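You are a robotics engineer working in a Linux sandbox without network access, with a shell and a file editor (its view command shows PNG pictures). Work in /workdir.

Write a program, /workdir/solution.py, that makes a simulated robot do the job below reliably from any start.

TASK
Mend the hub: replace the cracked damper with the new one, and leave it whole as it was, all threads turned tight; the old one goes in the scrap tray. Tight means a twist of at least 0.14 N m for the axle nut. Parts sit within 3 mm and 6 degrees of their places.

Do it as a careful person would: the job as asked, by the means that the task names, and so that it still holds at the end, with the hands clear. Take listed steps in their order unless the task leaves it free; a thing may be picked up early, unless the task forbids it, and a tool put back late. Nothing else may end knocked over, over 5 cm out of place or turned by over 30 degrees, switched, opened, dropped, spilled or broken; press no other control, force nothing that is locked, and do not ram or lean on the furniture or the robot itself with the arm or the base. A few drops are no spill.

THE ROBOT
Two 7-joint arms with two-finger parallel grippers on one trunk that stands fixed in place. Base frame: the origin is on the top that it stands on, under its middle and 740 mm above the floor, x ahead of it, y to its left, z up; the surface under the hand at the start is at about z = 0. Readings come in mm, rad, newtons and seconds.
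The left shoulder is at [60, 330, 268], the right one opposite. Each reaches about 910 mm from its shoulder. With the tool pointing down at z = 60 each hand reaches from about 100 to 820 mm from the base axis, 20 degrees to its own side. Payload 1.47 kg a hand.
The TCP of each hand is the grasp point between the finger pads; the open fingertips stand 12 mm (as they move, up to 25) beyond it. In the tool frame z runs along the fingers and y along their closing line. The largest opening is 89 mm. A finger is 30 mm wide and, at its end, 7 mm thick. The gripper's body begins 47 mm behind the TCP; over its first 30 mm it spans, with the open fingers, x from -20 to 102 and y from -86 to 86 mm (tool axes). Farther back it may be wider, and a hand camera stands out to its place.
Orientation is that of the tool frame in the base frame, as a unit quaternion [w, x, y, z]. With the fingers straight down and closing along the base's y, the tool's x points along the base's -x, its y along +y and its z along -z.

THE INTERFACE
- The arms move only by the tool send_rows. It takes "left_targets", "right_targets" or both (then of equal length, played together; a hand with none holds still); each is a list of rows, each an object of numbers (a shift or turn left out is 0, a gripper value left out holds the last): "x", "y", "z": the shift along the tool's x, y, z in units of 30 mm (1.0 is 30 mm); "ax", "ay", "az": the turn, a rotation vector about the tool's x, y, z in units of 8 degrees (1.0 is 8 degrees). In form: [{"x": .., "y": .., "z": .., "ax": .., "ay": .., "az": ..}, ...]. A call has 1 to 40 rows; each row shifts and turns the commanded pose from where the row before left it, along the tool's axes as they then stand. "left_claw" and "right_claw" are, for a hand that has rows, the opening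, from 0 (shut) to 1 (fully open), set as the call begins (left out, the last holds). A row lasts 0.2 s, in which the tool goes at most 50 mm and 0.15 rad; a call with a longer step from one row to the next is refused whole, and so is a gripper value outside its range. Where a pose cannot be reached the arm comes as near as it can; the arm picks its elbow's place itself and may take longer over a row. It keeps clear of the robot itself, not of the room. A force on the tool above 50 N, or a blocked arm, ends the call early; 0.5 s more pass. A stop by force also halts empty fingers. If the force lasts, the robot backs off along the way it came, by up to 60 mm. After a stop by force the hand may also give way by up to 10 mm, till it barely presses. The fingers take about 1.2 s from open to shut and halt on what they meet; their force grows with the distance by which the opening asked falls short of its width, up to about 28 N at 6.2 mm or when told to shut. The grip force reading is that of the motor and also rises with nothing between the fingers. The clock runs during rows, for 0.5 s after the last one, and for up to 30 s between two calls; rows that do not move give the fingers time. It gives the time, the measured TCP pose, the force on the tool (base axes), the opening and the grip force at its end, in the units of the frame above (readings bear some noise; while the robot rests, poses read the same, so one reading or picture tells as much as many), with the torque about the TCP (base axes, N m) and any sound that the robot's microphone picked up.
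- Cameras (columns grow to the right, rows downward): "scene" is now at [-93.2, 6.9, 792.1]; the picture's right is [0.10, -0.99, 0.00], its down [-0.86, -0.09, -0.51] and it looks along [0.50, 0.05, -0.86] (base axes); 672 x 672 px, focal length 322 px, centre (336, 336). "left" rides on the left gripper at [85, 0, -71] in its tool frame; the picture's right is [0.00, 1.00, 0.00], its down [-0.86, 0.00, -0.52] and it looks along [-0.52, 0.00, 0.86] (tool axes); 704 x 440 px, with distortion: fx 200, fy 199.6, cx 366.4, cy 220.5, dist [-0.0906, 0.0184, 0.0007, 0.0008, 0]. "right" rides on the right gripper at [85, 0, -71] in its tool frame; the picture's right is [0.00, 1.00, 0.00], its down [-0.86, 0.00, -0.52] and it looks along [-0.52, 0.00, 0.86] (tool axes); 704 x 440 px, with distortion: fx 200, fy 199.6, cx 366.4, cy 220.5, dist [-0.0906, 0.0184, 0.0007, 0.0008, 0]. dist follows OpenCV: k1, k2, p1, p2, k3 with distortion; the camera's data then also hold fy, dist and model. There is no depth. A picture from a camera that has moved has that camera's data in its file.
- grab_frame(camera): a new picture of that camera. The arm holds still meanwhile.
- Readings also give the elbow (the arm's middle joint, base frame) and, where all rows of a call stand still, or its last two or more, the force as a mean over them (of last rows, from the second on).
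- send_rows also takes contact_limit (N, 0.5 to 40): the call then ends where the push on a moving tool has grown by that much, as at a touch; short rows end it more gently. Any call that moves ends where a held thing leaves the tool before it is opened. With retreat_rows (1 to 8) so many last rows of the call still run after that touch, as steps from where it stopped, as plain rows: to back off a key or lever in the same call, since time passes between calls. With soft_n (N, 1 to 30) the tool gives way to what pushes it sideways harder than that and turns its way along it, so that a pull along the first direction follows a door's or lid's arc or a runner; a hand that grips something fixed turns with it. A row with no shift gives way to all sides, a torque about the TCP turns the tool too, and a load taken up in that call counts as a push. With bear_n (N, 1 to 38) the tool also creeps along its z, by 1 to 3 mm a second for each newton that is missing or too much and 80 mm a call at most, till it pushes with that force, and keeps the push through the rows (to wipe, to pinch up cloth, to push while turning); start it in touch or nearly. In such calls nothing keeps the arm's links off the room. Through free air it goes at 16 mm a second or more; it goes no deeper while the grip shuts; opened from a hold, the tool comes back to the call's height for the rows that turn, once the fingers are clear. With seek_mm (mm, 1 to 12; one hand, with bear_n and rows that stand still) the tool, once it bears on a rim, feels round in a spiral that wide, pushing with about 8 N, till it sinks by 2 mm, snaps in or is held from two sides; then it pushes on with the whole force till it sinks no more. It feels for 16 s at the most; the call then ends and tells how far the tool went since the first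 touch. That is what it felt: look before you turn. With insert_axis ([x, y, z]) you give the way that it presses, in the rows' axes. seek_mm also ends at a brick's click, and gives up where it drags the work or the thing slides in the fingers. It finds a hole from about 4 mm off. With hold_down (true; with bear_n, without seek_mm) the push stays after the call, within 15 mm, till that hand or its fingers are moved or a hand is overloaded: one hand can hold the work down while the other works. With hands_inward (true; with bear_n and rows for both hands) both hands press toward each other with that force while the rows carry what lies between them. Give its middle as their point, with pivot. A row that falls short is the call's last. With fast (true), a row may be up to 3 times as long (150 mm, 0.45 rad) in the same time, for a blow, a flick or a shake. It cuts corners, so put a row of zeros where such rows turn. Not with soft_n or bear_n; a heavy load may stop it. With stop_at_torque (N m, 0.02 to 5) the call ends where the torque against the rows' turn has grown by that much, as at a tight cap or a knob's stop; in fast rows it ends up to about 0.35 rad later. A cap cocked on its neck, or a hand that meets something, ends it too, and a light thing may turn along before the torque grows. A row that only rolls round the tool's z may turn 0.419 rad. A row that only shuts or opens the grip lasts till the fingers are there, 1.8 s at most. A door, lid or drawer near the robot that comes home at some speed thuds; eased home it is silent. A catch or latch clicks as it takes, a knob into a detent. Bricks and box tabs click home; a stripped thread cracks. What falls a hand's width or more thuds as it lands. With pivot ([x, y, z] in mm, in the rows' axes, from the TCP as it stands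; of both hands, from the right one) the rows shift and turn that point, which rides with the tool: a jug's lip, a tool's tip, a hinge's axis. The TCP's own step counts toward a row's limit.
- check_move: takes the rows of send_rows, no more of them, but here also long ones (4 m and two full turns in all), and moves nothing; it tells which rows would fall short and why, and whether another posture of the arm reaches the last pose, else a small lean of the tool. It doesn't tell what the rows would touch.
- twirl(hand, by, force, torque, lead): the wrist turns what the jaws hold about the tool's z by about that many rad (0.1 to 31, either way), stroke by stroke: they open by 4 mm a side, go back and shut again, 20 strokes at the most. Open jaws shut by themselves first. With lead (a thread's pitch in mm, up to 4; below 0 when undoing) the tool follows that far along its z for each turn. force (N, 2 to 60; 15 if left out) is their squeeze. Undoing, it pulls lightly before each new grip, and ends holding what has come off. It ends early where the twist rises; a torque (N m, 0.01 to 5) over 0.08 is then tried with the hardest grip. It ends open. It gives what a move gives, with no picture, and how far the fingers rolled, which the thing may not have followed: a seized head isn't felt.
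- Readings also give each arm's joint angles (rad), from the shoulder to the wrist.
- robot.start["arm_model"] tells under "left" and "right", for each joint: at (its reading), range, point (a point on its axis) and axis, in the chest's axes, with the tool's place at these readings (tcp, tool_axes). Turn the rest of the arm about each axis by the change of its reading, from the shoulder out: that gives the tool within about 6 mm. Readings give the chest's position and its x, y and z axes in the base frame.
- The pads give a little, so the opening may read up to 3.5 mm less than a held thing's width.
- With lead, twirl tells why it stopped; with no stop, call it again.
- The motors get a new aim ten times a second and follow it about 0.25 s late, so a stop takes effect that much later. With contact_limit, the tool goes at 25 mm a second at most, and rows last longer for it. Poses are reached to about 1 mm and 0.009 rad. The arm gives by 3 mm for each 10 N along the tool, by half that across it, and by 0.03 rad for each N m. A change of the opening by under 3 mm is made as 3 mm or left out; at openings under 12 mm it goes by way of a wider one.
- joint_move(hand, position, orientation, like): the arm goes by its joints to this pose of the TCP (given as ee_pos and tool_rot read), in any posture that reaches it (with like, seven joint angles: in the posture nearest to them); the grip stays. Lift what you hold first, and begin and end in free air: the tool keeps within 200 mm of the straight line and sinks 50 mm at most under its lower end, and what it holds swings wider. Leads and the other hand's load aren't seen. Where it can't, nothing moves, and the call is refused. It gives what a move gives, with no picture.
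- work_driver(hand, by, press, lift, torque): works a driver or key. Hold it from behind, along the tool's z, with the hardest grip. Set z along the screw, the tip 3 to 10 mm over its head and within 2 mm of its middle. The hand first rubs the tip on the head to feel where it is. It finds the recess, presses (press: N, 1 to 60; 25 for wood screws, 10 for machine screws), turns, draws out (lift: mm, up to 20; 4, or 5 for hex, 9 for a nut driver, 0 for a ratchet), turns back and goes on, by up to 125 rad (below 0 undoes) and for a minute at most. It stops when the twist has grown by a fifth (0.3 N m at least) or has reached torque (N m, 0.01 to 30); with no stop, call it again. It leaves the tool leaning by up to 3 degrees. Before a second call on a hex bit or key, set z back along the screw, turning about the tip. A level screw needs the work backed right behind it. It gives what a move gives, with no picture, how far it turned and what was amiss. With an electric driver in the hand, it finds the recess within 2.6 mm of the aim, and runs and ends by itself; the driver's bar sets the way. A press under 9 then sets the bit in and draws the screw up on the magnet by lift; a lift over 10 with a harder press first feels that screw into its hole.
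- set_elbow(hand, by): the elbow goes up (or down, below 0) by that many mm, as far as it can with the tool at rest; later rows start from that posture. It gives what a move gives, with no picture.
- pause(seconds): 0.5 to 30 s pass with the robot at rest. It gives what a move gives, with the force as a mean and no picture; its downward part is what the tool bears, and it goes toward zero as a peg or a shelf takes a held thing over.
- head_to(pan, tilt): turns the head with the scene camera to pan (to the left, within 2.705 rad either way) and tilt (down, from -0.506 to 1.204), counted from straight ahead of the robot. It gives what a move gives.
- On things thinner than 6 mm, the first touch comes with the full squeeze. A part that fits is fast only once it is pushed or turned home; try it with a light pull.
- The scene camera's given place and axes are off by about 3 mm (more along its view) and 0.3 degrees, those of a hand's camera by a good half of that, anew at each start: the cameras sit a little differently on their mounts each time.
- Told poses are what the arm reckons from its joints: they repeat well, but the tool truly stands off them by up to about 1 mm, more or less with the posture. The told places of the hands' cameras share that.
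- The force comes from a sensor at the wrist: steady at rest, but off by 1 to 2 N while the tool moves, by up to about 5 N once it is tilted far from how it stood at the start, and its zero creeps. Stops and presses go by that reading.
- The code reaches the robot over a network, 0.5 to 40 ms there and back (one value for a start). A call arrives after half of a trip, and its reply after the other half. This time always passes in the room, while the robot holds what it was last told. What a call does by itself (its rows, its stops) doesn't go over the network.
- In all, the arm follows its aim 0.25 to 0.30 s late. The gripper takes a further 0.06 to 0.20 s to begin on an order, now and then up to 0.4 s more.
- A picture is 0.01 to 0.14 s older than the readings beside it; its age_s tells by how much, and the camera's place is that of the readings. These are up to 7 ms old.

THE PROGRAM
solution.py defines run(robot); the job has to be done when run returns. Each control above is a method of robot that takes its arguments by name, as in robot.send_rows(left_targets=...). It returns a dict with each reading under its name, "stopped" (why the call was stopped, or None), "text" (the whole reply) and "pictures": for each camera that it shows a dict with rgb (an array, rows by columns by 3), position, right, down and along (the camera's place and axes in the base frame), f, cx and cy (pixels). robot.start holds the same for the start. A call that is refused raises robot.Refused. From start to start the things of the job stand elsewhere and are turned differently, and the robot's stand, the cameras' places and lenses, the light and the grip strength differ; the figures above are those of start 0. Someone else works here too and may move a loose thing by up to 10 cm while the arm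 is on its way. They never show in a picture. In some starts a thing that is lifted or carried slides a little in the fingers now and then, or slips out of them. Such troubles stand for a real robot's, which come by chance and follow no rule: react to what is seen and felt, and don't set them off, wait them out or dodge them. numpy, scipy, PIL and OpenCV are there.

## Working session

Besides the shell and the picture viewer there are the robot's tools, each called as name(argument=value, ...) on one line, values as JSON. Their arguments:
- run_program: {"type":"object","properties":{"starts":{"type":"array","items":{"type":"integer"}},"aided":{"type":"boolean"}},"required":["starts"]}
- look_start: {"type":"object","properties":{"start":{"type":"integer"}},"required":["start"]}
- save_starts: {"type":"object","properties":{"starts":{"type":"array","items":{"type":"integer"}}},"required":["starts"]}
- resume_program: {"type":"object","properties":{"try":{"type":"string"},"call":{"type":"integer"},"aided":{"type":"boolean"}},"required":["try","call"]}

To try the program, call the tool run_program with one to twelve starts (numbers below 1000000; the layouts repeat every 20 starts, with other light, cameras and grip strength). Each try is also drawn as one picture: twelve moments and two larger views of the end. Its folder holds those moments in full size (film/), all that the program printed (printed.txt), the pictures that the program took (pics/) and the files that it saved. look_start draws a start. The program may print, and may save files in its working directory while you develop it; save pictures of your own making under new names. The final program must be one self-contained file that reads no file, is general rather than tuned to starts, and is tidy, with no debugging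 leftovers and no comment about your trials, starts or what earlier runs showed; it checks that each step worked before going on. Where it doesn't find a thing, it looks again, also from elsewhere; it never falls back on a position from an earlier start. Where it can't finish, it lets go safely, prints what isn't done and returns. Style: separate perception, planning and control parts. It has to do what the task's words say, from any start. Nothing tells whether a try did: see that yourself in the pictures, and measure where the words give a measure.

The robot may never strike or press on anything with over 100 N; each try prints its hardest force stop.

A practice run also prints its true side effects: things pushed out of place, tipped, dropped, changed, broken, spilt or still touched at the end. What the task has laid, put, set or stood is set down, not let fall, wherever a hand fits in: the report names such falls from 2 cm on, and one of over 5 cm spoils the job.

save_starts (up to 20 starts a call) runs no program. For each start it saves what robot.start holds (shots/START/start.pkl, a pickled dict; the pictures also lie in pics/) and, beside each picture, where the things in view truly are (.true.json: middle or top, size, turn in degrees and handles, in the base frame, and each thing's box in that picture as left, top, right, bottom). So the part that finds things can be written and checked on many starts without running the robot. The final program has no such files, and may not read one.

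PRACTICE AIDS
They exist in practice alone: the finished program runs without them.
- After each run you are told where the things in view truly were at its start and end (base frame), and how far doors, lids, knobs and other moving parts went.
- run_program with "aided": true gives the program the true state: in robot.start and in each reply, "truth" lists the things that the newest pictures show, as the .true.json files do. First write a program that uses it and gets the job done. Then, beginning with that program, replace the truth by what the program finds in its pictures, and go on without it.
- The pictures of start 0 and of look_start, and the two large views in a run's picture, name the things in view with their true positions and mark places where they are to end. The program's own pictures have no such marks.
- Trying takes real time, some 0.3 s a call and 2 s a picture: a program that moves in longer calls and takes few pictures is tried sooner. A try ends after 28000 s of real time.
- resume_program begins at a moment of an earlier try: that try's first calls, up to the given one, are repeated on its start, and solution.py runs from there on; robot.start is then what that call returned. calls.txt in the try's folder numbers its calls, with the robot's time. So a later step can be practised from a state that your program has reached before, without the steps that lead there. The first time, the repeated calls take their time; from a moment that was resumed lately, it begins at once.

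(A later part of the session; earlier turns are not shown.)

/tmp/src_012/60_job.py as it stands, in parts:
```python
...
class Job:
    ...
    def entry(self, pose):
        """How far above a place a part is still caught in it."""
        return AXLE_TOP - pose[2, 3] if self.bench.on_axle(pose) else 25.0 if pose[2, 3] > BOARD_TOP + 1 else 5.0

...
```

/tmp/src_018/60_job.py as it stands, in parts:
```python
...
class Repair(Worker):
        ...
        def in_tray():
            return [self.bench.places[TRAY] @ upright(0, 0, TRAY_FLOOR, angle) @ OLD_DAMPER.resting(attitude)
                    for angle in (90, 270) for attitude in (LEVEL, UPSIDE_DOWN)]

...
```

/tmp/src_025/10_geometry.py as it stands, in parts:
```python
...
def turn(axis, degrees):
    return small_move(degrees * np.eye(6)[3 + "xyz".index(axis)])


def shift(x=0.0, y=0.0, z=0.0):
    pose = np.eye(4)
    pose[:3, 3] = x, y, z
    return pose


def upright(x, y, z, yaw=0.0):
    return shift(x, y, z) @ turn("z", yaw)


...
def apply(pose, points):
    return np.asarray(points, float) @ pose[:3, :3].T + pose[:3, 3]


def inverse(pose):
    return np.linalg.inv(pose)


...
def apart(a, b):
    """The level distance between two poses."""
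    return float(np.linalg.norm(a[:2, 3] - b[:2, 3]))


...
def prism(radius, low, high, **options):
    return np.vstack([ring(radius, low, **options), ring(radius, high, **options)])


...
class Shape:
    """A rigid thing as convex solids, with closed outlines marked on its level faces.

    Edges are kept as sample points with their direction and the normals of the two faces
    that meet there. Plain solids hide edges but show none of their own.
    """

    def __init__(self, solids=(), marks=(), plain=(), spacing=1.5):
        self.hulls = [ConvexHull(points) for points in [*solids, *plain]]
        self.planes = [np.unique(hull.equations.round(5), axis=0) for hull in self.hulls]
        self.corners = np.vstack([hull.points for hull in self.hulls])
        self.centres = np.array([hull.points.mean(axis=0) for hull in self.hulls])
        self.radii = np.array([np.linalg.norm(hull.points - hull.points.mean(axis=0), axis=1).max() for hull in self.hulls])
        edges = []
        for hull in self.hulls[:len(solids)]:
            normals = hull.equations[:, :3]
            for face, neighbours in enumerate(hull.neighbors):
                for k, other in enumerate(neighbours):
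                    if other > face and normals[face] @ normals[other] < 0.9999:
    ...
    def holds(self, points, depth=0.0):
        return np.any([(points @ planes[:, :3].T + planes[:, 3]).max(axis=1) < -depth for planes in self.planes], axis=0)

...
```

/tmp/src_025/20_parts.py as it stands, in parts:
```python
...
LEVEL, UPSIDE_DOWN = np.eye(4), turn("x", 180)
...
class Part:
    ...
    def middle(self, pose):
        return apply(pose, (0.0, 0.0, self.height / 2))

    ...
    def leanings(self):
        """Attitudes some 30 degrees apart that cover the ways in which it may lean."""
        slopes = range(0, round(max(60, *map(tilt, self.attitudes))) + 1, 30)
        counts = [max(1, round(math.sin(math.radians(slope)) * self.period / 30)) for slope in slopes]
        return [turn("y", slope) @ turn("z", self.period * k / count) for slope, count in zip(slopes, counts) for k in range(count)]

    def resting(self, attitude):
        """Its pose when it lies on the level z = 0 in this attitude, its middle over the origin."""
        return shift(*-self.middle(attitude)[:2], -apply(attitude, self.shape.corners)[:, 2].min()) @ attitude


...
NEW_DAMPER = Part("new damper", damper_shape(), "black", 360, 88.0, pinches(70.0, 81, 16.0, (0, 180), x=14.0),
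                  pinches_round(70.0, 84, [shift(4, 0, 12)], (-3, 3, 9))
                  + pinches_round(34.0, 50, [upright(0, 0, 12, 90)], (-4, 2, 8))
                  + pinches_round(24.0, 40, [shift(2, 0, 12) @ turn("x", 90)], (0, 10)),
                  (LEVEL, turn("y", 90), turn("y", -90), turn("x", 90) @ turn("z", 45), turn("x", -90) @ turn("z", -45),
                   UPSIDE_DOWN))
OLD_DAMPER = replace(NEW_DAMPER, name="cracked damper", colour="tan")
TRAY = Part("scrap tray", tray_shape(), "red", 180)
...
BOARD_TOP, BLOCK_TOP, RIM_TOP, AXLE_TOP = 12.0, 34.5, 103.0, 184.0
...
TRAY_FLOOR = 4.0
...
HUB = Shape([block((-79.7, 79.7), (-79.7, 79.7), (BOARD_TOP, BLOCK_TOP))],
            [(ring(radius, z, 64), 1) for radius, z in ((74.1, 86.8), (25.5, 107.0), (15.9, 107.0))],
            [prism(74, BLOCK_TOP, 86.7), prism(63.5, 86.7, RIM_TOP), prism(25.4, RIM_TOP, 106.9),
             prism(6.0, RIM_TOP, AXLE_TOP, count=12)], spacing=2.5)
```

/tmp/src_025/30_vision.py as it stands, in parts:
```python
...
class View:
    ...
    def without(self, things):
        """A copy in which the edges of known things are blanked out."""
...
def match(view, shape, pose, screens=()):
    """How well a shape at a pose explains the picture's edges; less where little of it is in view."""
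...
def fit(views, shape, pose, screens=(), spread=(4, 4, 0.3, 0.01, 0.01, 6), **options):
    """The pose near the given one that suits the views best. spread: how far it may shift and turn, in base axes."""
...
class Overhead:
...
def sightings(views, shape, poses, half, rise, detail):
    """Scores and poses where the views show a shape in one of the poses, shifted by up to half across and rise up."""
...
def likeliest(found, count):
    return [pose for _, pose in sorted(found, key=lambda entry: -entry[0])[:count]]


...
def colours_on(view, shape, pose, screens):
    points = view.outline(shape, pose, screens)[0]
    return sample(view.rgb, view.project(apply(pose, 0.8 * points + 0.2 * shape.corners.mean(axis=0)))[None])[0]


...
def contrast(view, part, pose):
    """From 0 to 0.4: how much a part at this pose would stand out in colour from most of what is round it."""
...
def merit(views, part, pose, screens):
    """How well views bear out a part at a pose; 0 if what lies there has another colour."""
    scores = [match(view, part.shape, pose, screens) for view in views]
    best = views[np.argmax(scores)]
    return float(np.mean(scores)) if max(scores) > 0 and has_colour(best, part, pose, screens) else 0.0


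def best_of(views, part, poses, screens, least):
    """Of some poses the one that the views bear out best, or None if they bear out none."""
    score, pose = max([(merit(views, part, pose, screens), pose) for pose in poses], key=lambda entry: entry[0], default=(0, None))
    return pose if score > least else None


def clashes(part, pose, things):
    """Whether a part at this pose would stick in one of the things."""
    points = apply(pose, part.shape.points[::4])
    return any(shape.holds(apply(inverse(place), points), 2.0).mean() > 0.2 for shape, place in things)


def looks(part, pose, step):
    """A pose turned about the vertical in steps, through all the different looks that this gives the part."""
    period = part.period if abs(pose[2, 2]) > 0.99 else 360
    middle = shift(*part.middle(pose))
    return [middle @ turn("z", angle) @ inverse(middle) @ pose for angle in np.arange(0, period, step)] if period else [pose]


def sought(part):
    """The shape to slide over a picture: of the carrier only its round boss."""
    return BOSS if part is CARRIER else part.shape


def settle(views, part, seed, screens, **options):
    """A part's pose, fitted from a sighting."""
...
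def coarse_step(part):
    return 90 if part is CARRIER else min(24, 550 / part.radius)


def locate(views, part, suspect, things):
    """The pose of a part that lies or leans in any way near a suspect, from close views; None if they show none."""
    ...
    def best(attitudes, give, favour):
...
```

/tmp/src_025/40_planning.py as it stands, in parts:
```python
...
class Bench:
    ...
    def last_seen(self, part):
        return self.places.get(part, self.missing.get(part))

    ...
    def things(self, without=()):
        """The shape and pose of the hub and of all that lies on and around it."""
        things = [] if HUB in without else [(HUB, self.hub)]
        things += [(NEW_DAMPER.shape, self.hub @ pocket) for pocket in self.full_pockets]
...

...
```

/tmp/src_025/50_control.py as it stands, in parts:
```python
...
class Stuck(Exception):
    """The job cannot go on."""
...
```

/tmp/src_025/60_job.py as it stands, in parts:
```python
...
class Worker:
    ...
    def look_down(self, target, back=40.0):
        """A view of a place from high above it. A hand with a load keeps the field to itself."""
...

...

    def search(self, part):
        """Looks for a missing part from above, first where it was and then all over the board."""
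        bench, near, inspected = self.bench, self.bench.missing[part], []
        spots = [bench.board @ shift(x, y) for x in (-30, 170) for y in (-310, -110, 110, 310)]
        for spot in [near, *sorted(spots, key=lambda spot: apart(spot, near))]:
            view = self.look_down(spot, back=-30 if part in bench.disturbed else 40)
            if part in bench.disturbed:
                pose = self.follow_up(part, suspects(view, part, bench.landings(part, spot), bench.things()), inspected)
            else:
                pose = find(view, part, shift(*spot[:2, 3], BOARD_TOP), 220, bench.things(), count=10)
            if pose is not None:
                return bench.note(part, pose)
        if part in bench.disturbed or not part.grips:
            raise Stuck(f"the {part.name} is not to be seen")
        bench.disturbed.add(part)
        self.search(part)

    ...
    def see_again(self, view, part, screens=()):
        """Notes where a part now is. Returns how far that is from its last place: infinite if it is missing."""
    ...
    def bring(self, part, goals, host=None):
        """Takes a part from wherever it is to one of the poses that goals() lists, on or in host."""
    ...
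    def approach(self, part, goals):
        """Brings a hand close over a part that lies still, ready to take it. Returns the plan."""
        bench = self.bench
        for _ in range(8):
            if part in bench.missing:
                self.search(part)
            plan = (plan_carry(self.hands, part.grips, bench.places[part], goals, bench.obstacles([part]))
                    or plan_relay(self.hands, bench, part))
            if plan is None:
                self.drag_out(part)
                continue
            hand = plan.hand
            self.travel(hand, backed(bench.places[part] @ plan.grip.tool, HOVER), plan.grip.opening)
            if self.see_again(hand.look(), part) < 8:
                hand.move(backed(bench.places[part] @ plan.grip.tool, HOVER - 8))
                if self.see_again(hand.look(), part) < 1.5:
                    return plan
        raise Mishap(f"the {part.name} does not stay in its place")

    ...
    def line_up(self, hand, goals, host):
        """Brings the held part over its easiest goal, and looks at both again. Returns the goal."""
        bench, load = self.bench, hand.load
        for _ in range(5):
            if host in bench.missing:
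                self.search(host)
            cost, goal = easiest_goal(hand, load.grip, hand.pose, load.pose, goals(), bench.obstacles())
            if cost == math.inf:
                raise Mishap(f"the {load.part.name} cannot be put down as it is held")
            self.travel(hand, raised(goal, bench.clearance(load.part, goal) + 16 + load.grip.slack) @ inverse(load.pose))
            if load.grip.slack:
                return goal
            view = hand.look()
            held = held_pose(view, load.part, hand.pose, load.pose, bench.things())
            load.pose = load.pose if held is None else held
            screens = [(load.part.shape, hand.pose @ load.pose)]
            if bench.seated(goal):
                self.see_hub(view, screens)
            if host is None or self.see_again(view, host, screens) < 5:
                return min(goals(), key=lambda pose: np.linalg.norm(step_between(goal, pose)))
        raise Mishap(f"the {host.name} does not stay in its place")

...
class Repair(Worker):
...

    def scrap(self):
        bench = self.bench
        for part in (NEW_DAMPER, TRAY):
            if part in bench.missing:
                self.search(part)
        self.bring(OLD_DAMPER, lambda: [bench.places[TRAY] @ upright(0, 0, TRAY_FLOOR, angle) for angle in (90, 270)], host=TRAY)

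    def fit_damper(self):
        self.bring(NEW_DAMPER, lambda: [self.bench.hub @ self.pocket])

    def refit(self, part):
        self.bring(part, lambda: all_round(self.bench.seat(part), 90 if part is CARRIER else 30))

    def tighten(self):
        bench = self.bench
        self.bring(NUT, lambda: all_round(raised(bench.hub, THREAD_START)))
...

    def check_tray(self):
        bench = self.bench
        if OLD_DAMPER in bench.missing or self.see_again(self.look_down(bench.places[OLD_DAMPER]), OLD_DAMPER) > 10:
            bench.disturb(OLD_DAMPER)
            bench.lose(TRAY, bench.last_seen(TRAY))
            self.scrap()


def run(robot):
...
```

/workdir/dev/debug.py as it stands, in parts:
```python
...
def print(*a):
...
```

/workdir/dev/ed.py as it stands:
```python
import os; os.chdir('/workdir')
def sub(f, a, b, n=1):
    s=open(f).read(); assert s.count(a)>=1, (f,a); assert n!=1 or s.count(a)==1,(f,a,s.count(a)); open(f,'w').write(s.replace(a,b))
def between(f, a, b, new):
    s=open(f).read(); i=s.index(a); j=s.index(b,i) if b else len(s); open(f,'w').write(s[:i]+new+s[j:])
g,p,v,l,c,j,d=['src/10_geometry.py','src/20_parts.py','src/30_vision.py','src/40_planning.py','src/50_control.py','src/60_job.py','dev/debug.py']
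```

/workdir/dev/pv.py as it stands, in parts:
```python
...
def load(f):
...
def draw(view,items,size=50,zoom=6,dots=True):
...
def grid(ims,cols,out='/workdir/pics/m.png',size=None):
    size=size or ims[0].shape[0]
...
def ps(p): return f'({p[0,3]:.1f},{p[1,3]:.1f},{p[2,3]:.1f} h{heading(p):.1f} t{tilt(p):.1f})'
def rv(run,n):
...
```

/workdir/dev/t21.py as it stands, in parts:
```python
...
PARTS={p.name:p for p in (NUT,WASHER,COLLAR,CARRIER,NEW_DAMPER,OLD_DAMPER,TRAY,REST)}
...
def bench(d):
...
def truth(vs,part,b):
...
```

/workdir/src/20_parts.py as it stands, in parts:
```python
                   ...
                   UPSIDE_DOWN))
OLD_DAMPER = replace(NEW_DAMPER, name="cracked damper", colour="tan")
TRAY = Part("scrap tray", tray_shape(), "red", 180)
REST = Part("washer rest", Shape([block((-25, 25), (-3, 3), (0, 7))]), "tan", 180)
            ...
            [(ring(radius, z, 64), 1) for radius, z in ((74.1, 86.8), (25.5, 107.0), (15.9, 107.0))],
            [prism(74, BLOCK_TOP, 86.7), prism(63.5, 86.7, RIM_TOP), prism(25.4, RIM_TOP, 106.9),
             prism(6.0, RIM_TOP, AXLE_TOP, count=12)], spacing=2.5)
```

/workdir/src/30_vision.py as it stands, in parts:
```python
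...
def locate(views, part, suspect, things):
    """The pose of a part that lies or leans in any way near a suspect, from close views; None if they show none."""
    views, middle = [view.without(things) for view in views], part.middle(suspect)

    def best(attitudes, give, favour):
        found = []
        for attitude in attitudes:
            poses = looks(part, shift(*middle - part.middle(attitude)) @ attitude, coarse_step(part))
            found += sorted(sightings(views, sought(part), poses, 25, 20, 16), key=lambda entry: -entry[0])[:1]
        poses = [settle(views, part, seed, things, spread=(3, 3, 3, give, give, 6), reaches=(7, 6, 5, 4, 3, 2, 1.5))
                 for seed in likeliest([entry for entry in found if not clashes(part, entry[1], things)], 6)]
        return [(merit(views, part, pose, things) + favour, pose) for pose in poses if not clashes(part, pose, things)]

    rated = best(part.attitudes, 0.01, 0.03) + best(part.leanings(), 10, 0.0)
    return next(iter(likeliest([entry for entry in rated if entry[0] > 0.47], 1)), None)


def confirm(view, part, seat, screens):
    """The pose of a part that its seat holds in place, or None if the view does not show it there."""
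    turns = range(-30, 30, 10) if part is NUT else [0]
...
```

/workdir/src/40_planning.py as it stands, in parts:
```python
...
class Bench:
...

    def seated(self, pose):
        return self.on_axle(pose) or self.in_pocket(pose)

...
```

View /workdir/pics/m.png

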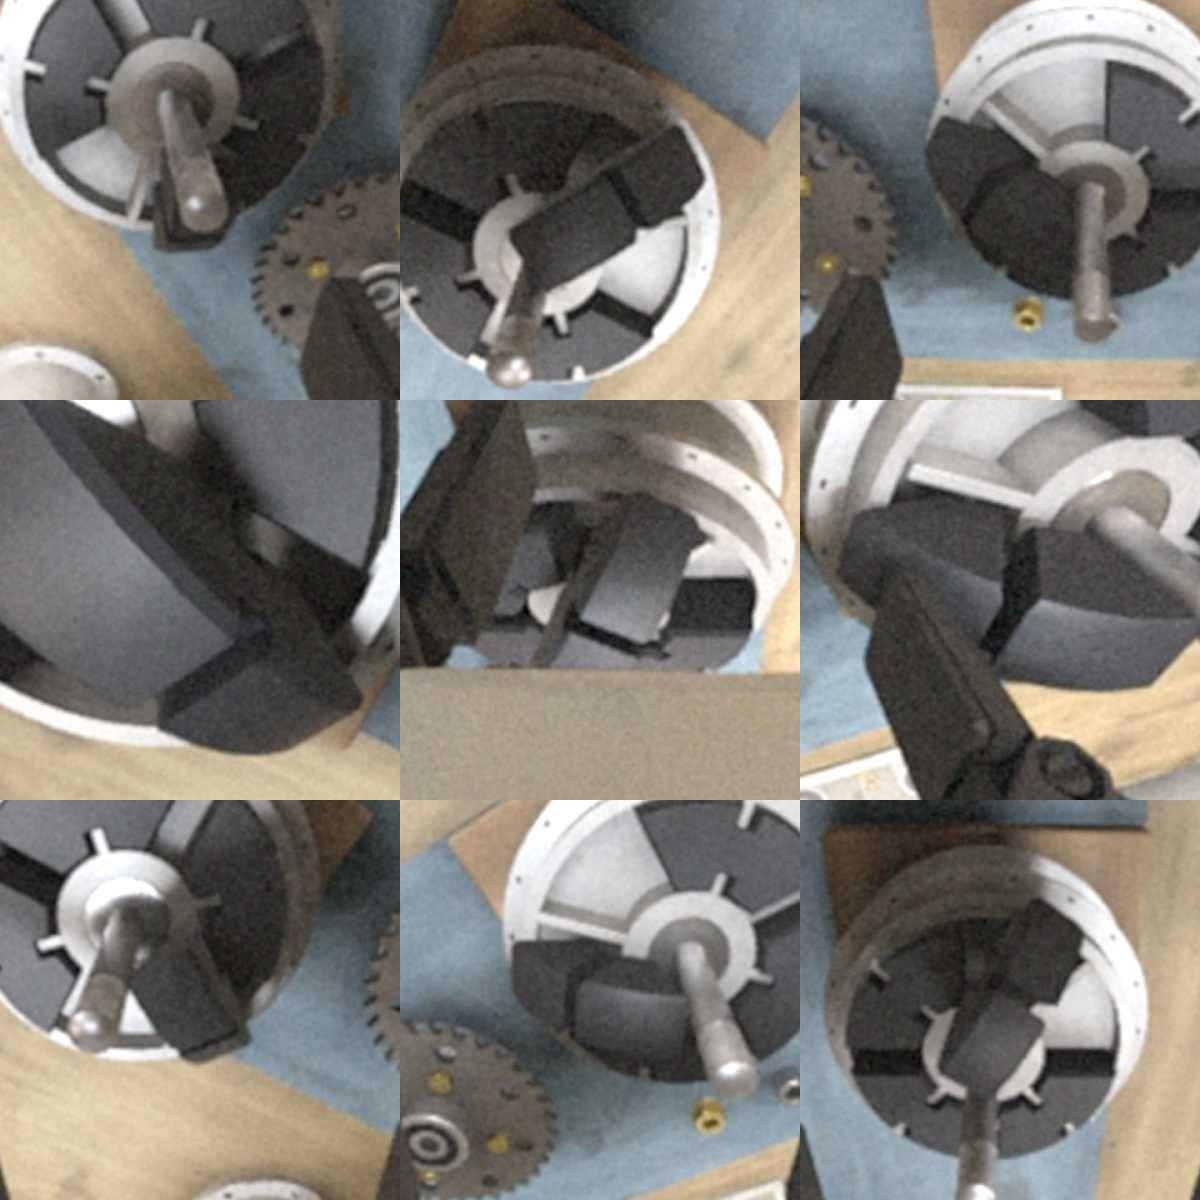

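```bash
cd /workdir; python3 - <<'EOF'
exec(open('/workdir/dev/ed.py').read())
sub(g,'''    that meet there. Plain solids hide edges but show none of their own.
    """

    def __init__(self, solids=(), marks=(), plain=(), spacing=1.5):
        self.hulls = [ConvexHull(points) for points in [*solids, *plain]]
        self.planes = [np.unique(hull.equations.round(5), axis=0) for hull in self.hulls]
''','''    that meet there. Plain solids hide edges but show none of their own. Hollow ones are
    plain, and other things may lie in them.
    """

    def __init__(self, solids=(), marks=(), plain=(), hollow=(), spacing=1.5):
        self.hulls = [ConvexHull(points) for points in [*solids, *plain, *hollow]]
        self.planes = [np.unique(hull.equations.round(5), axis=0) for hull in self.hulls]
        self.filled = self.planes[:len(solids) + len(plain)]
''')
sub(g,"< -depth for planes in self.planes], axis=0)","< -depth for planes in self.filled], axis=0)")
sub(p,'''            [prism(74, BLOCK_TOP, 86.7), prism(63.5, 86.7, RIM_TOP), prism(25.4, RIM_TOP, 106.9),
             prism(6.0, RIM_TOP, AXLE_TOP, count=12)], spacing=2.5)''','''            [prism(74, BLOCK_TOP, 86.7), prism(25.4, 86.7, 106.9), prism(6.0, RIM_TOP, AXLE_TOP, count=12)],
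            [prism(63.5, 86.7, RIM_TOP)], spacing=2.5)''')
sub(v,'''    rated = best(part.attitudes, 0.01, 0.03) + best(part.leanings(), 10, 0.0)
    return next(iter(likeliest([entry for entry in rated if entry[0] > 0.47], 1)), None)
''','''    rated = best(part.attitudes, 0.01, 0.03) + best(part.leanings(), 10, 0.0)
    found = likeliest([entry for entry in rated if entry[0] > 0.47], 1)
    if found and part.attitudes[-1] is UPSIDE_DOWN:
        found.append(fit(views, part.shape, found[0] @ shift(z=part.height) @ UPSIDE_DOWN, things, (1, 1, 1, 0.01, 0.01, 1)))
    return best_of(views, part, found, things, 0.0)
''')
EOF
cat > dev/t27.py <<'EOF'
exec(open('/workdir/dev/t21.py').read().split("if __name__")[0])
run=sys.argv[1]; ims=[]
for n in map(int,sys.argv[2:]):
    d=pickle.load(open(f'/workdir/runs/{run}/loc{n:03d}.pkl','rb')); b=bench(d['bench']); part=PARTS[d['part']]
    vs=[rv(run,k) for k in d['views']]; t=truth(vs,part,b); things=b.things()
    p=locate(vs,part,d['suspect'],things)
    print(n,'lead',part.middle(d['suspect']).round(),'true',t and (t['centre'],t['tilt'],t['yaw']),'->',None if p is None else (part.middle(p).round(),ps(p),p[2,:3].round(2),[round(match(v.without(things),part.shape,p,things),2) for v in vs]))
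    for v in vs: ims.append(draw(v,[(part.shape,p if p is not None else d['suspect'])],size=80,zoom=3,dots=p is not None))
grid(ims,3,size=300)
EOF
python3 dev/t27.py 023_start40 86 92 99 102 106 109 112
```

```text
86 lead [ 257. -107.  134.] true ([273.0, -140.0, 120.0], 96, -109.0) -> None
92 lead [ 250. -188.   57.] true ([273.0, -139.0, 120.0], 92, -119.0) -> None
99 lead [ 267. -123.  141.] true ([273.0, -139.0, 120.0], 90, -125.0) -> None
102 lead [ 323. -135.  134.] true ([273.0, -139.0, 120.0], 90, -125.0) -> None
106 lead [ 275. -137.  130.] true ([273.0, -139.0, 120.0], 90, -125.0) -> None
109 lead [ 261. -157.  125.] true ([273.0, -139.0, 120.0], 90, -125.0) -> None
112 lead [ 267. -149.  121.] true ([273.0, -139.0, 120.0], 90, -125.0) -> None
```

```bash
cd /workdir; cat > dev/t28.py <<'EOF'
exec(open('/workdir/dev/t21.py').read().split("if __name__")[0])
run=sys.argv[1]; ims=[]
for n in map(int,sys.argv[2:]):
    d=pickle.load(open(f'/workdir/runs/{run}/loc{n:03d}.pkl','rb')); b=bench(d['bench']); part=PARTS[d['part']]
    vs=[rv(run,k) for k in d['views']]; t=truth(vs,part,b); things=b.things(); ws=[v.without(things) for v in vs]
    print(t)
    c=[]
    for h in range(0,360,10):
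        for a in range(0,360,10):
            R=turn('z',h)@turn('y',t['tilt'])@turn('z',a)
            cc=apply(R,part.shape.corners); mid=(cc.max(0)+cc.min(0))/2
            p=shift(*(np.array(t['centre'])-part.middle(R)))@R
            c.append((np.mean([match(w,part.shape,p,things) for w in ws]),p))
    ps_=[fit(ws,part.shape,p,things,(3,3,3,6,6,6),reaches=(7,6,5,4,3,2,1.5)) for p in likeliest(c,12)]
    p=max(ps_,key=lambda p:merit(ws,part,p,things))
    print(n,part.middle(p).round(),ps(p),p[2,:3].round(2),[round(match(v,part.shape,p,things),2) for v in ws],[round(match(v,part.shape,p,things),2) for v in vs],clashes(part,p,things),sorted([round(merit(ws,part,q,things),2) for q in ps_]))
    for v in vs: ims.append(draw(v,[(part.shape,p)],size=60,zoom=3))
grid(ims,3,size=360)
EOF
python3 dev/t28.py 023_start40 106 112
```

```text
{'name': 'damper', 'centre': [273.0, -139.0, 120.0], 'size': [35.0, 73.0, 24.0], 'yaw': -125.0, 'tilt': 90, 'foot_top_z': [87.0, 153.0]}
106 [ 273. -139.  120.] (263.6,-132.5,119.9 h176.1 t89.9) [ 0.86 -0.51  0.  ] [0.38, 0.44, 0.49] [0.52, 0.49, 0.54] False [0.22, 0.25, 0.26, 0.28, 0.28, 0.4, 0.4, 0.43, 0.43, 0.43, 0.43, 0.44]
{'name': 'damper', 'centre': [273.0, -139.0, 120.0], 'size': [35.0, 73.0, 24.0], 'yaw': -125.0, 'tilt': 90, 'foot_top_z': [87.0, 153.0]}
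112 [ 273. -139.  121.] (263.5,-132.7,121.1 h-64.1 t90.2) [ 0.87 -0.5  -0.  ] [0.44, 0.36, 0.36] [0.48, 0.43, 0.43] False [0.24, 0.25, 0.26, 0.27, 0.27, 0.35, 0.35, 0.36, 0.38, 0.38, 0.38, 0.38]
```

View /workdir/pics/m.png

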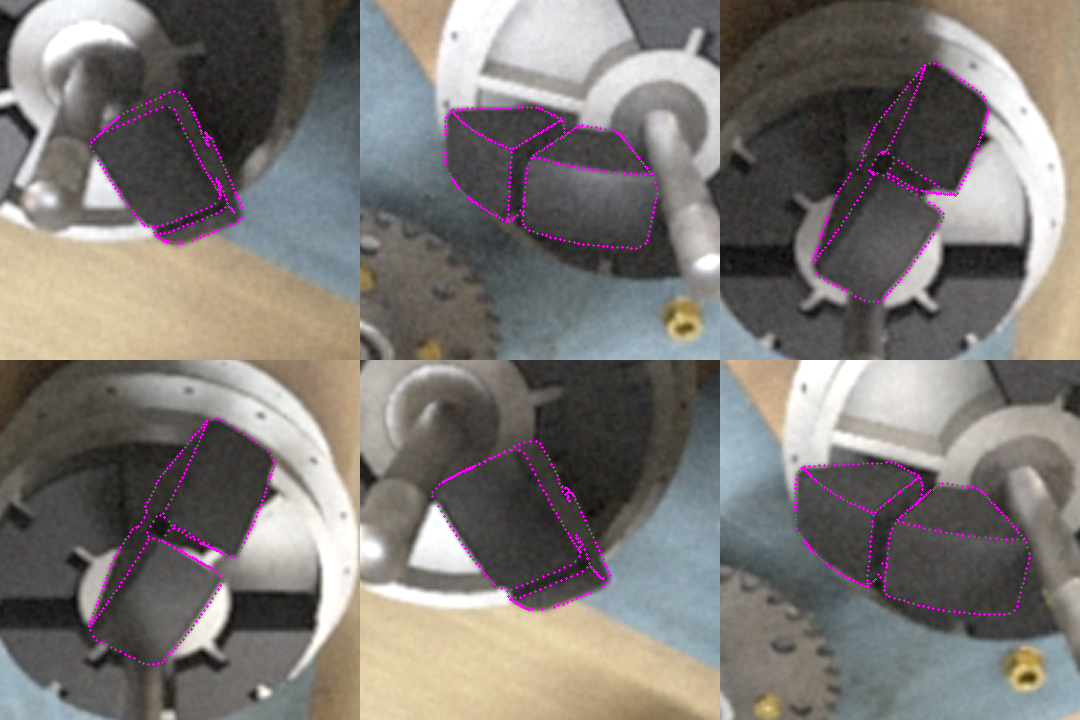

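```bash
cd /workdir; ls runs/*/loc*.pkl | wc -l; ls runs/*/loc*.pkl | cut -d/ -f2 | cut -c1-3 | uniq -c; cat > dev/t29.py <<'EOF'
exec(open('/workdir/dev/t21.py').read().split("if __name__")[0])
def cands(raw, part, suspect, things):
    views, middle = [view.without(things) for view in raw], part.middle(suspect)
    def best(attitudes, give, favour):
        found = []
        for attitude in attitudes:
            poses = looks(part, shift(*middle - part.middle(attitude)) @ attitude, coarse_step(part))
            found += sorted(sightings(views, sought(part), poses, 25, 20, 16), key=lambda entry: -entry[0])[:1]
        poses = [settle(views, part, seed, things, spread=(3, 3, 3, give, give, 6), reaches=(7, 6, 5, 4, 3, 2, 1.5))
                 for seed in likeliest([entry for entry in found if not clashes(part, entry[1], things)], 6)]
        return [dict(m=merit(views, part, pose, things), favour=favour, pose=pose, a=[match(v,part.shape,pose,things) for v in views], b=[match(v,part.shape,pose,things) for v in raw],
                     c=[contrast(v,part,pose) for v in raw], low=apply(pose,part.shape.corners)[:,2].min()) for pose in poses if not clashes(part, pose, things)]
    return best(part.attitudes, 0.01, 0.03) + best(part.leanings(), 10, 0.0)
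def job(f):
    d=pickle.load(open(f,'rb')); run=f.split('/')[-2]; part=PARTS[d['part']]; b=bench(d['bench'])
    try: vs=[rv(run,n) for n in d['views']]
    except Exception as e: return None
    t=truth(vs,part,b); cs=cands(vs,part,d['suspect'],b.things())
    for c in cs:
        c['e']=np.linalg.norm(part.middle(c['pose'])-t['centre']) if t else 99; c['hub']=apart(c['pose'],b.hub)
    return dict(f=f[14:],part=part.name,t=t,near=t is not None and np.linalg.norm((part.middle(d['suspect'])-t['centre'])[:2])<30,cs=cs,n=len(vs))
if __name__=='__main__':
    from multiprocessing import Pool
    fs=sorted(glob.glob('/workdir/runs/01[7-9]*/loc*.pkl')+glob.glob('/workdir/runs/02*/loc*.pkl'))
    with Pool(2) as P: R=[r for r in P.map(job,fs,1) if r]
    pickle.dump(R,open('/tmp/cands.pkl','wb'))
EOF
time python3 dev/t29.py
```

```text
182
     84 019
      7 020
      2 021
     89 023
Still running in the background as job /tmp/bash_jobs.1000/b5f1248d5a5e (pid 7455).
```

```bash
cd /workdir; python3 - <<'EOF'
exec(open('/workdir/dev/ed.py').read())
sub(p,'''OLD_DAMPER = replace(NEW_DAMPER, name="cracked damper", colour="tan")
''','''OLD_DAMPER = replace(NEW_DAMPER, name="cracked damper", colour="tan", spare_grips=(),  # scrap may be put down in any way
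                     grips=NEW_DAMPER.grips + tuple(replace(grip, drawback=grip.drawback + 5) for grip in NEW_DAMPER.spare_grips))
''')
sub(l,'''    def seated(self, pose):
''','''    def in_tray(self, part):
        corners = apply(inverse(self.places[TRAY]) @ self.places[part], part.shape.corners)
        return (np.abs(corners[:, :2]) < TRAY.shape.corners[:, :2].max(axis=0)).all() and corners[:, 2].min() < TRAY_FLOOR + 6

    def seated(self, pose):
''')
between(j,"    def scrap(self):","    def fit_damper",'''    def scrap(self):
        bench = self.bench

        def goals():
            return [bench.places[TRAY] @ upright(0, 0, TRAY_FLOOR, angle) @ OLD_DAMPER.resting(attitude)
                    for attitude in OLD_DAMPER.attitudes for angle in range(0, 360, 90)]

        for _ in range(4):
            self.find_missing(NEW_DAMPER, TRAY, OLD_DAMPER)
            if bench.in_tray(OLD_DAMPER):
                return
            self.bring(OLD_DAMPER, goals, host=TRAY)
        raise Stuck("the cracked damper does not stay in the tray")

''')
between(j,"    def check_tray(self):","\n\ndef run",'''    def check_tray(self):
        bench = self.bench
        view = self.look_down(bench.last_seen(TRAY))
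        for part in (TRAY, OLD_DAMPER):
            if part in bench.places:
                self.see_again(view, part)
        self.scrap()
''')
sub(j,'''    def search(self, part):
''','''    def find_missing(self, *parts):
        for part in parts:
            if part in self.bench.missing:
                self.search(part)

    def search(self, part):
''')
sub(j,'''            if part in bench.missing:
                self.search(part)
            plan =''','''            self.find_missing(part)
            plan =''')
sub(j,'''            if host in bench.missing:
                self.search(host)
''','''            self.find_missing(host)
''')
sub(j,"            if load.grip.slack:\n                return goal","            if load.grip.slack and host is None:\n                return goal")
EOF
grep -n "NEW_DAMPER" src/60_job.py
```

```text
361:            self.find_missing(NEW_DAMPER, TRAY, OLD_DAMPER)
368:        self.bring(NEW_DAMPER, lambda: [self.bench.hub @ self.pocket])
```

```bash
cd /workdir; cat > dev/t30.py <<'EOF'
import pickle, numpy as np
np.set_printoptions(precision=2,suppress=True)
R=pickle.load(open('/tmp/cands.pkl','rb')); print(len(R))
rows=[]
for r in R:
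    if not r['cs']: 
        if r['near']: print('no cands',r['f'],r['part'],r['t']['centre'],r['t']['tilt'])
        continue
    c=max(r['cs'],key=lambda c:c['m']+c['favour']); rows.append((c['m']+c['favour'],r,c))
for s,r,c in sorted(rows,key=lambda x:x[0]):
    good=c['e']<4
    if (good and s<0.56) or (not good and (s>0.36 or r['near'])):
        print('GOOD' if good else 'bad ',f"{s:.2f}",r['f'][:-4],r['part'][:8],'near' if r['near'] else '    ',f"e{c['e']:.0f} hub{c['hub']:.0f} low{c['low']:.0f} fav{c['favour']}",np.array(c['a']),np.array(c['b']),np.array(c['c']),r['t'] and r['t']['tilt'])
print(sum(c['e']<4 for _,_,c in rows))
EOF
python3 dev/t30.py
```

```text
182
bad  0.21 023_start44/loc119 new damp near e6 hub207 low7 fav0.03 [0.53 0.01 0.01] [0.53 0.01 0.01] [0.21 0.04 0.04] 180
bad  0.27 019_start15/loc112 axle nut near e12 hub171 low2 fav0.03 [0.68 0.03 0.  ] [0.68 0.03 0.  ] [0.4  0.02 0.02] 0
bad  0.37 023_start24/loc085 new damp      e160 hub75 low-9 fav0.03 [0.48 0.54 0.  ] [0.45 0.51 0.  ] [0.11 0.2  0.19] 5
GOOD 0.38 023_start40/loc112 new damp near e1 hub35 low98 fav0.0 [0.43 0.36 0.36] [0.48 0.43 0.43] [0.15 0.16 0.1 ] 90
GOOD 0.41 023_start40/loc086 new damp      e1 hub40 low97 fav0.0 [0.45 0.49 0.3 ] [0.48 0.59 0.38] [0.18 0.24 0.16] 96
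bad  0.42 019_start12/loc079 cracked       e541 hub371 low-14 fav0.0 [0.35 0.46 0.47] [0.35 0.46 0.47] [0.06 0.05 0.06] 58
bad  0.43 019_start12/loc118 cracked       e579 hub405 low-11 fav0.03 [0.42 0.51 0.26] [0.42 0.51 0.26] [0.05 0.06 0.06] 58
bad  0.44 019_start12/loc064 cracked       e531 hub362 low-17 fav0.0 [0.36 0.49 0.46] [0.36 0.49 0.46] [0.06 0.06 0.05] 58
GOOD 0.44 023_start40/loc106 new damp near e1 hub35 low97 fav0.0 [0.39 0.44 0.5 ] [0.52 0.49 0.55] [0.21 0.15 0.2 ] 90
bad  0.44 023_start24/loc082 new damp      e79 hub44 low83 fav0.03 [0.47 0.27 0.5 ] [0.47 0.35 0.53] [0.23 0.18 0.13] 5
GOOD 0.45 023_start40/loc099 new damp near e1 hub35 low97 fav0.0 [0.44 0.39 0.51] [0.54 0.47 0.56] [0.16 0.15 0.21] 90
bad  0.45 019_start12/loc067 cracked       e537 hub383 low-11 fav0.03 [0.34 0.41 0.52] [0.34 0.41 0.52] [0.05 0.05 0.06] 58
GOOD 0.46 023_start40/loc109 new damp near e1 hub35 low98 fav0.0 [0.58 0.46 0.34] [0.67 0.49 0.36] [0.18 0.2  0.1 ] 90
bad  0.46 019_start12/loc113 cracked       e436 hub284 low45 fav0.03 [0.28 0.56 0.45] [0.28 0.56 0.45] [0.02 0.07 0.08] 58
bad  0.46 019_start12/loc059 cracked       e436 hub285 low46 fav0.03 [0.29 0.57 0.45] [0.29 0.57 0.45] [0.03 0.07 0.07] 58
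bad  0.47 019_start12/loc091 cracked       e539 hub369 low-13 fav0.03 [0.37 0.4  0.53] [0.37 0.4  0.53] [0.05 0.05 0.06] 58
bad  0.47 023_start24/loc100 new damp      e390 hub407 low5 fav0.03 [0.44 0.44 0.44] [0.44 0.44 0.44] [0.05 0.05 0.05] 5
bad  0.47 019_start12/loc083 cracked       e433 hub303 low-13 fav0.03 [0.32 0.52 0.49] [0.32 0.52 0.49] [0.06 0.09 0.04] 58
bad  0.47 019_start12/loc074 cracked       e430 hub301 low-13 fav0.03 [0.3  0.54 0.49] [0.3  0.54 0.49] [0.04 0.09 0.06] 58
GOOD 0.48 023_start43/loc143 axle nut near e1 hub1 low167 fav0.03 [0.5  0.37 0.48] [0.56 0.42 0.56] [0.4 0.4 0.4] 0
bad  0.51 023_start40/loc116 new damp      e245 hub257 low14 fav0.0 [0.51 0.51 0.52] [0.49 0.5  0.51] [0.25 0.23 0.23] 90
GOOD 0.52 020_start24/loc077 axle nut near e0 hub190 low10 fav0.0 [0.58 0.45 0.54] [0.58 0.45 0.54] [0.4 0.4 0.4] 90
GOOD 0.53 019_start20/loc054 cracked  near e1 hub429 low-1 fav0.0 [0.56 0.52 0.51] [0.56 0.52 0.51] [0.09 0.08 0.11] 90
GOOD 0.55 020_start24/loc061 axle nut near e1 hub191 low10 fav0.0 [0.64 0.45 0.54] [0.64 0.45 0.54] [0.4  0.39 0.4 ] 90
GOOD 0.55 019_start17/loc018 axle nut near e1 hub107 low12 fav0.0 [0.91 0.   0.74] [0.95 0.   0.73] [0.26 0.4  0.4 ] 143
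GOOD 0.55 019_start20/loc064 cracked  near e1 hub430 low-0 fav0.03 [0.59 0.51 0.47] [0.59 0.51 0.47] [0.1 0.1 0.1] 90
GOOD 0.55 019_start20/loc059 cracked  near e1 hub430 low1 fav0.03 [0.58 0.5  0.49] [0.58 0.5  0.49] [0.09 0.08 0.08] 90
GOOD 0.55 019_start20/loc069 cracked  near e1 hub430 low0 fav0.03 [0.59 0.5  0.47] [0.59 0.5  0.47] [0.1  0.09 0.11] 90
GOOD 0.55 019_start18/loc018 axle nut near e1 hub74 low130 fav0.03 [0.5  0.56 0.5 ] [0.6  0.65 0.61] [0.4 0.4 0.4] 0
GOOD 0.56 019_start20/loc049 cracked  near e1 hub430 low-0 fav0.03 [0.59 0.52 0.47] [0.59 0.52 0.47] [0.1 0.1 0.1] 90
bad  0.76 023_start24/loc092 new damp      e159 hub157 low-4 fav0.0 [0.76 0.75 0.76] [0.75 0.75 0.75] [0.12 0.13 0.12] 5
99
```

```bash
cd /workdir; cat > dev/t31.py <<'EOF'
exec(open('/workdir/dev/t21.py').read().split("if __name__")[0])
import re
def dark(v,pose,things):
    c=colours_on(v,NEW_DAMPER.shape,pose,things)
    return np.median(c.mean(1)), np.median(v.rgb[::4,::4].mean(2)), np.percentile(v.rgb[::4,::4].mean(2),85)
A=[];B=[];C=[]
for f in sorted(glob.glob('/workdir/runs/02[013]*/log.txt')+glob.glob('/workdir/runs/019*/log.txt')):
    run=f.split('/')[-2]; n=None; step=''; hub=None; pocket=None
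    for line in open(f):
        m=re.search(r'\] look (\d+)',line)
        if m: n=int(m[1])
        if '=====' in line: step=line
        m=re.search(r'hub False \(([-\d.]+),([-\d.]+),([-\d.]+) h([-\d.]+)',line)
        if m: hub=upright(*map(float,m.groups()))
        m=re.search(r'(find|confirm) new damper near .*-> \(([-\d.]+),([-\d.]+),([-\d.]+) h([-\d.]+) t0.0',line)
        if m:
            v=rv(run,n); pose=upright(*map(float,m.groups()[1:]))
            try: (A if m[1]=='find' else C).append((*dark(v,pose,[]),run,n))
            except Exception as e: pass
        m=re.search(r'confirm cracked damper near .*-> \(([-\d.]+),([-\d.]+),([-\d.]+) h([-\d.]+) t0.0',line)
        if m: pocket=upright(*map(float,m.groups()))
        if 'held new damper' in line and pocket is not None:
            v=rv(run,n); 
            try: B.append((*dark(v,pocket,[(HUB,hub),(NEW_DAMPER.shape,v.tool@v.d['load'][1])]),run,n))
            except Exception as e: pass
for name,X in (('loose',A),('seated',C),('pocket',B)):
    a=np.array([x[:3] for x in X]); print(name,len(a))
    for lab,r in (('abs',a[:,0]),('/med',a[:,0]/a[:,1]),('/p85',a[:,0]/a[:,2])): print('  ',lab,np.nanpercentile(r,[0,5,25,50,75,95,100]))
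EOF
python3 dev/t31.py 2>&1 | tail -20; python3 - <<'EOF'
import sys; sys.argv=['x']
exec(open('/workdir/dev/t21.py').read().split("if __name__")[0])
R=pickle.load(open('/tmp/cands.pkl','rb'))
for r in R:
    if r['part']=='new damper' and r['cs']:
        c=max(r['cs'],key=lambda c:c['m']+c['favour'])
        if c['m']<0.36: continue
        d=pickle.load(open('/workdir/runs/'+r['f'],'rb')); th=bench(d['bench']).things(); out=[]
        for n in d['views']:
            v=rv(r['f'].split('/')[0],n)
            try: out.append(np.median(colours_on(v,NEW_DAMPER.shape,c['pose'],th).mean(1))/np.percentile(v.rgb[::4,::4].mean(2),85))
            except Exception: out.append(np.nan)
        print(r['f'],'GOOD' if c['e']<4 else 'bad',round(c['m'],2),np.array(out))
EOF
```

```text
loose 145
   abs [ 16.3   21.45  30.94  46.23  70.52  98.8  121.41]
   /med [0.2  0.24 0.29 0.47 0.67 0.94 1.16]
   /p85 [0.16 0.17 0.22 0.34 0.5  0.7  0.86]
seated 19
   abs [19.01 21.58 25.1  37.57 57.52 67.03 71.26]
   /med [0.18 0.19 0.28 0.39 0.56 0.66 0.77]
   /p85 [0.13 0.14 0.2  0.28 0.4  0.49 0.53]
pocket 40
   abs [29.04 33.45 43.66 49.37 52.5  63.39 70.62]
   /med [0.33 0.35 0.42 0.48 0.51 0.62 0.76]
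   /p85 [0.23 0.25 0.29 0.33 0.36 0.42 0.52]
019_start15/loc068.pkl GOOD 0.7 [0.17 0.21 0.17]
019_start15/loc074.pkl GOOD 0.66 [0.22 0.25 0.19]
020_start26/loc047.pkl GOOD 0.71 [0.43 0.31 0.26]
021_start36/loc041.pkl GOOD 0.65 [0.19 0.18 0.19]
023_start24/loc075.pkl GOOD 0.62 [0.45 0.41 0.43]
023_start24/loc082.pkl bad 0.41 [0.18 0.45 0.4 ]
023_start24/loc092.pkl bad 0.76 [0.63 0.61 0.61]
023_start24/loc100.pkl bad 0.44 [0.56 0.58 0.59]
023_start40/loc067.pkl GOOD 0.74 [0.28 0.24 0.23]
023_start40/loc079.pkl GOOD 0.69 [0.31 0.24 0.24]
023_start40/loc086.pkl GOOD 0.41 [0.18 0.16 0.16]
023_start40/loc099.pkl GOOD 0.45 [0.19 0.18 0.16]
023_start40/loc106.pkl GOOD 0.44 [0.22 0.2  0.17]
023_start40/loc109.pkl GOOD 0.46 [0.21 0.17 0.21]
023_start40/loc112.pkl GOOD 0.38 [0.17 0.23 0.19]
023_start40/loc116.pkl bad 0.51 [0.39 0.37 0.4 ]
023_start43/loc068.pkl GOOD 0.68 [0.36 0.26 0.37]
023_start43/loc081.pkl GOOD 0.75 [0.3  0.29 0.32]
023_start43/loc097.pkl GOOD 0.75 [0.52 0.36 0.43]
023_start44/loc094.pkl GOOD 0.73 [0.19 0.19 0.19]
023_start44/loc100.pkl GOOD 0.66 [0.21 0.24 0.32]
023_start44/loc106.pkl GOOD 0.71 [0.34 0.28 0.2 ]
023_start44/loc113.pkl GOOD 0.65 [0.19 0.26 0.28]
023_start44/loc132.pkl GOOD 0.78 [0.35 0.45 0.3 ]
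```

```bash
cd /workdir; cat > dev/t32.py <<'EOF'
exec(open('/workdir/dev/t21.py').read().split("if __name__")[0])
R={r['f']:r for r in pickle.load(open('/tmp/cands.pkl','rb'))}; ims=[]
for f in sys.argv[1:]:
    r=R[f+'.pkl']; d=pickle.load(open('/workdir/runs/'+r['f'],'rb')); part=PARTS[r['part']]
    c=max(r['cs'],key=lambda c:c['m']+c['favour']); print(f,ps(c['pose']),part.middle(c['pose']).round(),r['t'])
    for n in d['views']: ims.append(draw(rv(f.split('/')[0],n),[(part.shape,c['pose'])],size=90,zoom=2))
grid(ims,3,size=360)
EOF
python3 dev/t32.py 023_start24/loc082 023_start24/loc075; grep -n -A22 "locate new damper.*118.2" runs/023_start24/log.txt | cut -c1-260
```

```text
023_start24/loc082 (230.7,-160.9,106.9 h97.0 t180.0) [ 231. -161.   95.] {'name': 'damper', 'centre': [192.0, -226.0, 117.0], 'size': [35.0, 73.0, 24.0], 'yaw': -138.0, 'tilt': 5, 'foot_top_z': [102.0, 132.0]}
023_start24/loc075 (194.9,-226.9,106.2 h-136.3 t0.0) [ 195. -227.  118.] {'name': 'damper', 'centre': [195.0, -228.0, 117.0], 'size': [35.0, 73.0, 24.0], 'yaw': -136.0, 'tilt': 5, 'foot_top_z': [102.0, 133.0]}
345:[744] locate new damper (194.9,-226.9,106.2 h-136.3 t0.0) mid [ 194.9 -226.9  118.2] up [-0.  0.  1.] tilt 0 m 0.66 TRUE 195,-228,102/117 h-136 t5 14s
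346-[744] plan (194.9,-226.9,106.2 h-136.3 t0.0) ('right', '(184.7,-236.6,140.5 h43.7 t0.0)', 70.0, 2.38)
347-[763]    . send_ r 22 {'right_claw': 0.9101123595505618} (184.4,-237.7,185.5 h43.7 t0.4) F [0.3, -0.8, -0.2] Tz 0.0 w 80.8 j7 -0.1 elb [-161, -485, 394]  
348-[763] look 76 right (184.7,-236.6,185.5 h43.7 t0.4)
349-[763] find new damper near (194.9,-226.9,106.2 h-136.3 t0.0) 30 -> (195.5,-226.7,106.2 h-136.1 t0.0) m 0.50 tint [-0.01 -0.04] TRUE 195,-228,102/117 h-136 t5
350-[764]    . send_ r 1  (184.7,-237.5,177.6 h44.2 t0.2) F [0.3, -0.9, -0.1] Tz 0.01 w 80.8 j7 -0.1 elb [-161, -487, 391]  
351-[764] look 77 right (185.0,-236.4,177.6 h44.2 t0.2)
352-[764] find new damper near (195.5,-226.7,106.2 h-136.1 t0.0) 30 -> (195.9,-227.6,106.0 h-138.2 t0.0) m 0.49 tint [-0.01 -0.04] TRUE 195,-228,102/117 h-136 t5
353-[767]    . send_ r 8 {'contact_limit': 6} (185.2,-238.2,139.9 h41.8 t0.3) F [0.1, -0.9, -0.1] Tz 0.0 w 80.8 j7 -0.1 elb [-164, -485, 389]  
354-[768]    . send_ r 1 {'right_claw': 0.0} (185.5,-238.1,141.1 h41.9 t0.3) F [0.1, -1.5, 2.1] Tz 0.0 w 70.0 j7 -0.1 elb [-164, -484, 389]  
355-[770]    . send_ r 5  (185.4,-238.0,160.8 h41.9 t0.3) F [0.3, -0.8, 0.0] Tz -0.01 w 10.3 j7 -0.1 elb [-164, -484, 388] STOP stopped in row 3 (right hand): the held thing left the tool; the commanded pose is now the 
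356-[772]    . send_ r 1 {'right_claw': 0.9101123595505618} (185.3,-238.2,161.3 h41.9 t0.3) F [0.2, -0.9, -0.1] Tz -0.01 w 80.8 j7 -0.1 elb [-165, -484, 388]  
357-[772] PRINT Mishap: the new damper slipped out of the fingers.
358-[773]    . set_e r 0 {'by': 200} (185.3,-238.2,161.3 h41.9 t0.3) F [0.4, -1.0, 0.0] Tz 0.0 w 80.8 j7 -0.1 elb [-165, -484, 388] STOP out of reach ['right hand out of reach, approached as far as the arm can: row 1']
359-[776]    . send_ r 11  (310.1,-460.1,329.6 h-0.1 t0.1) F [0.3, -0.9, -0.2] Tz 0.0 w 80.8 j7 -0.1 elb [-106, -402, 505]  
360-[780]    . send_ l 14 {'left_claw': 1.0} (235.8,-119.0,226.8 h-89.8 t0.3) F [-0.3, -0.1, 0.0] Tz -0.01 w 88.8 j7 -0.6 elb [29, 246, 552]  
361-[780] look 78 left (235.8,-119.0,226.6 h-89.8 t0.3)
362-[780] hub False (234.2,-204.8,0.0 h0.1 t0.0) m 0.63 [([234.0, -205.0], -90.0)]
363-[780] ===== fit the new damper
364-[780] saved state at call 245 step 7
365-[780] saved state at call 245 step 7
366-[785]    . send_ l 18  (311.2,461.6,330.0 h-0.1 t0.1) F [-0.1, 0.0, 0.3] Tz -0.01 w 88.8 j7 -0.5 elb [-59, 255, 530]  
367-[787]    . send_ r 8 {'right_claw': 1.0} (220.7,-213.2,224.2 h30.0 t0.4) F [0.3, -1.1, -0.1] Tz 0.0 w 88.8 j7 0.1 elb [-125, -462, 460]  
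```

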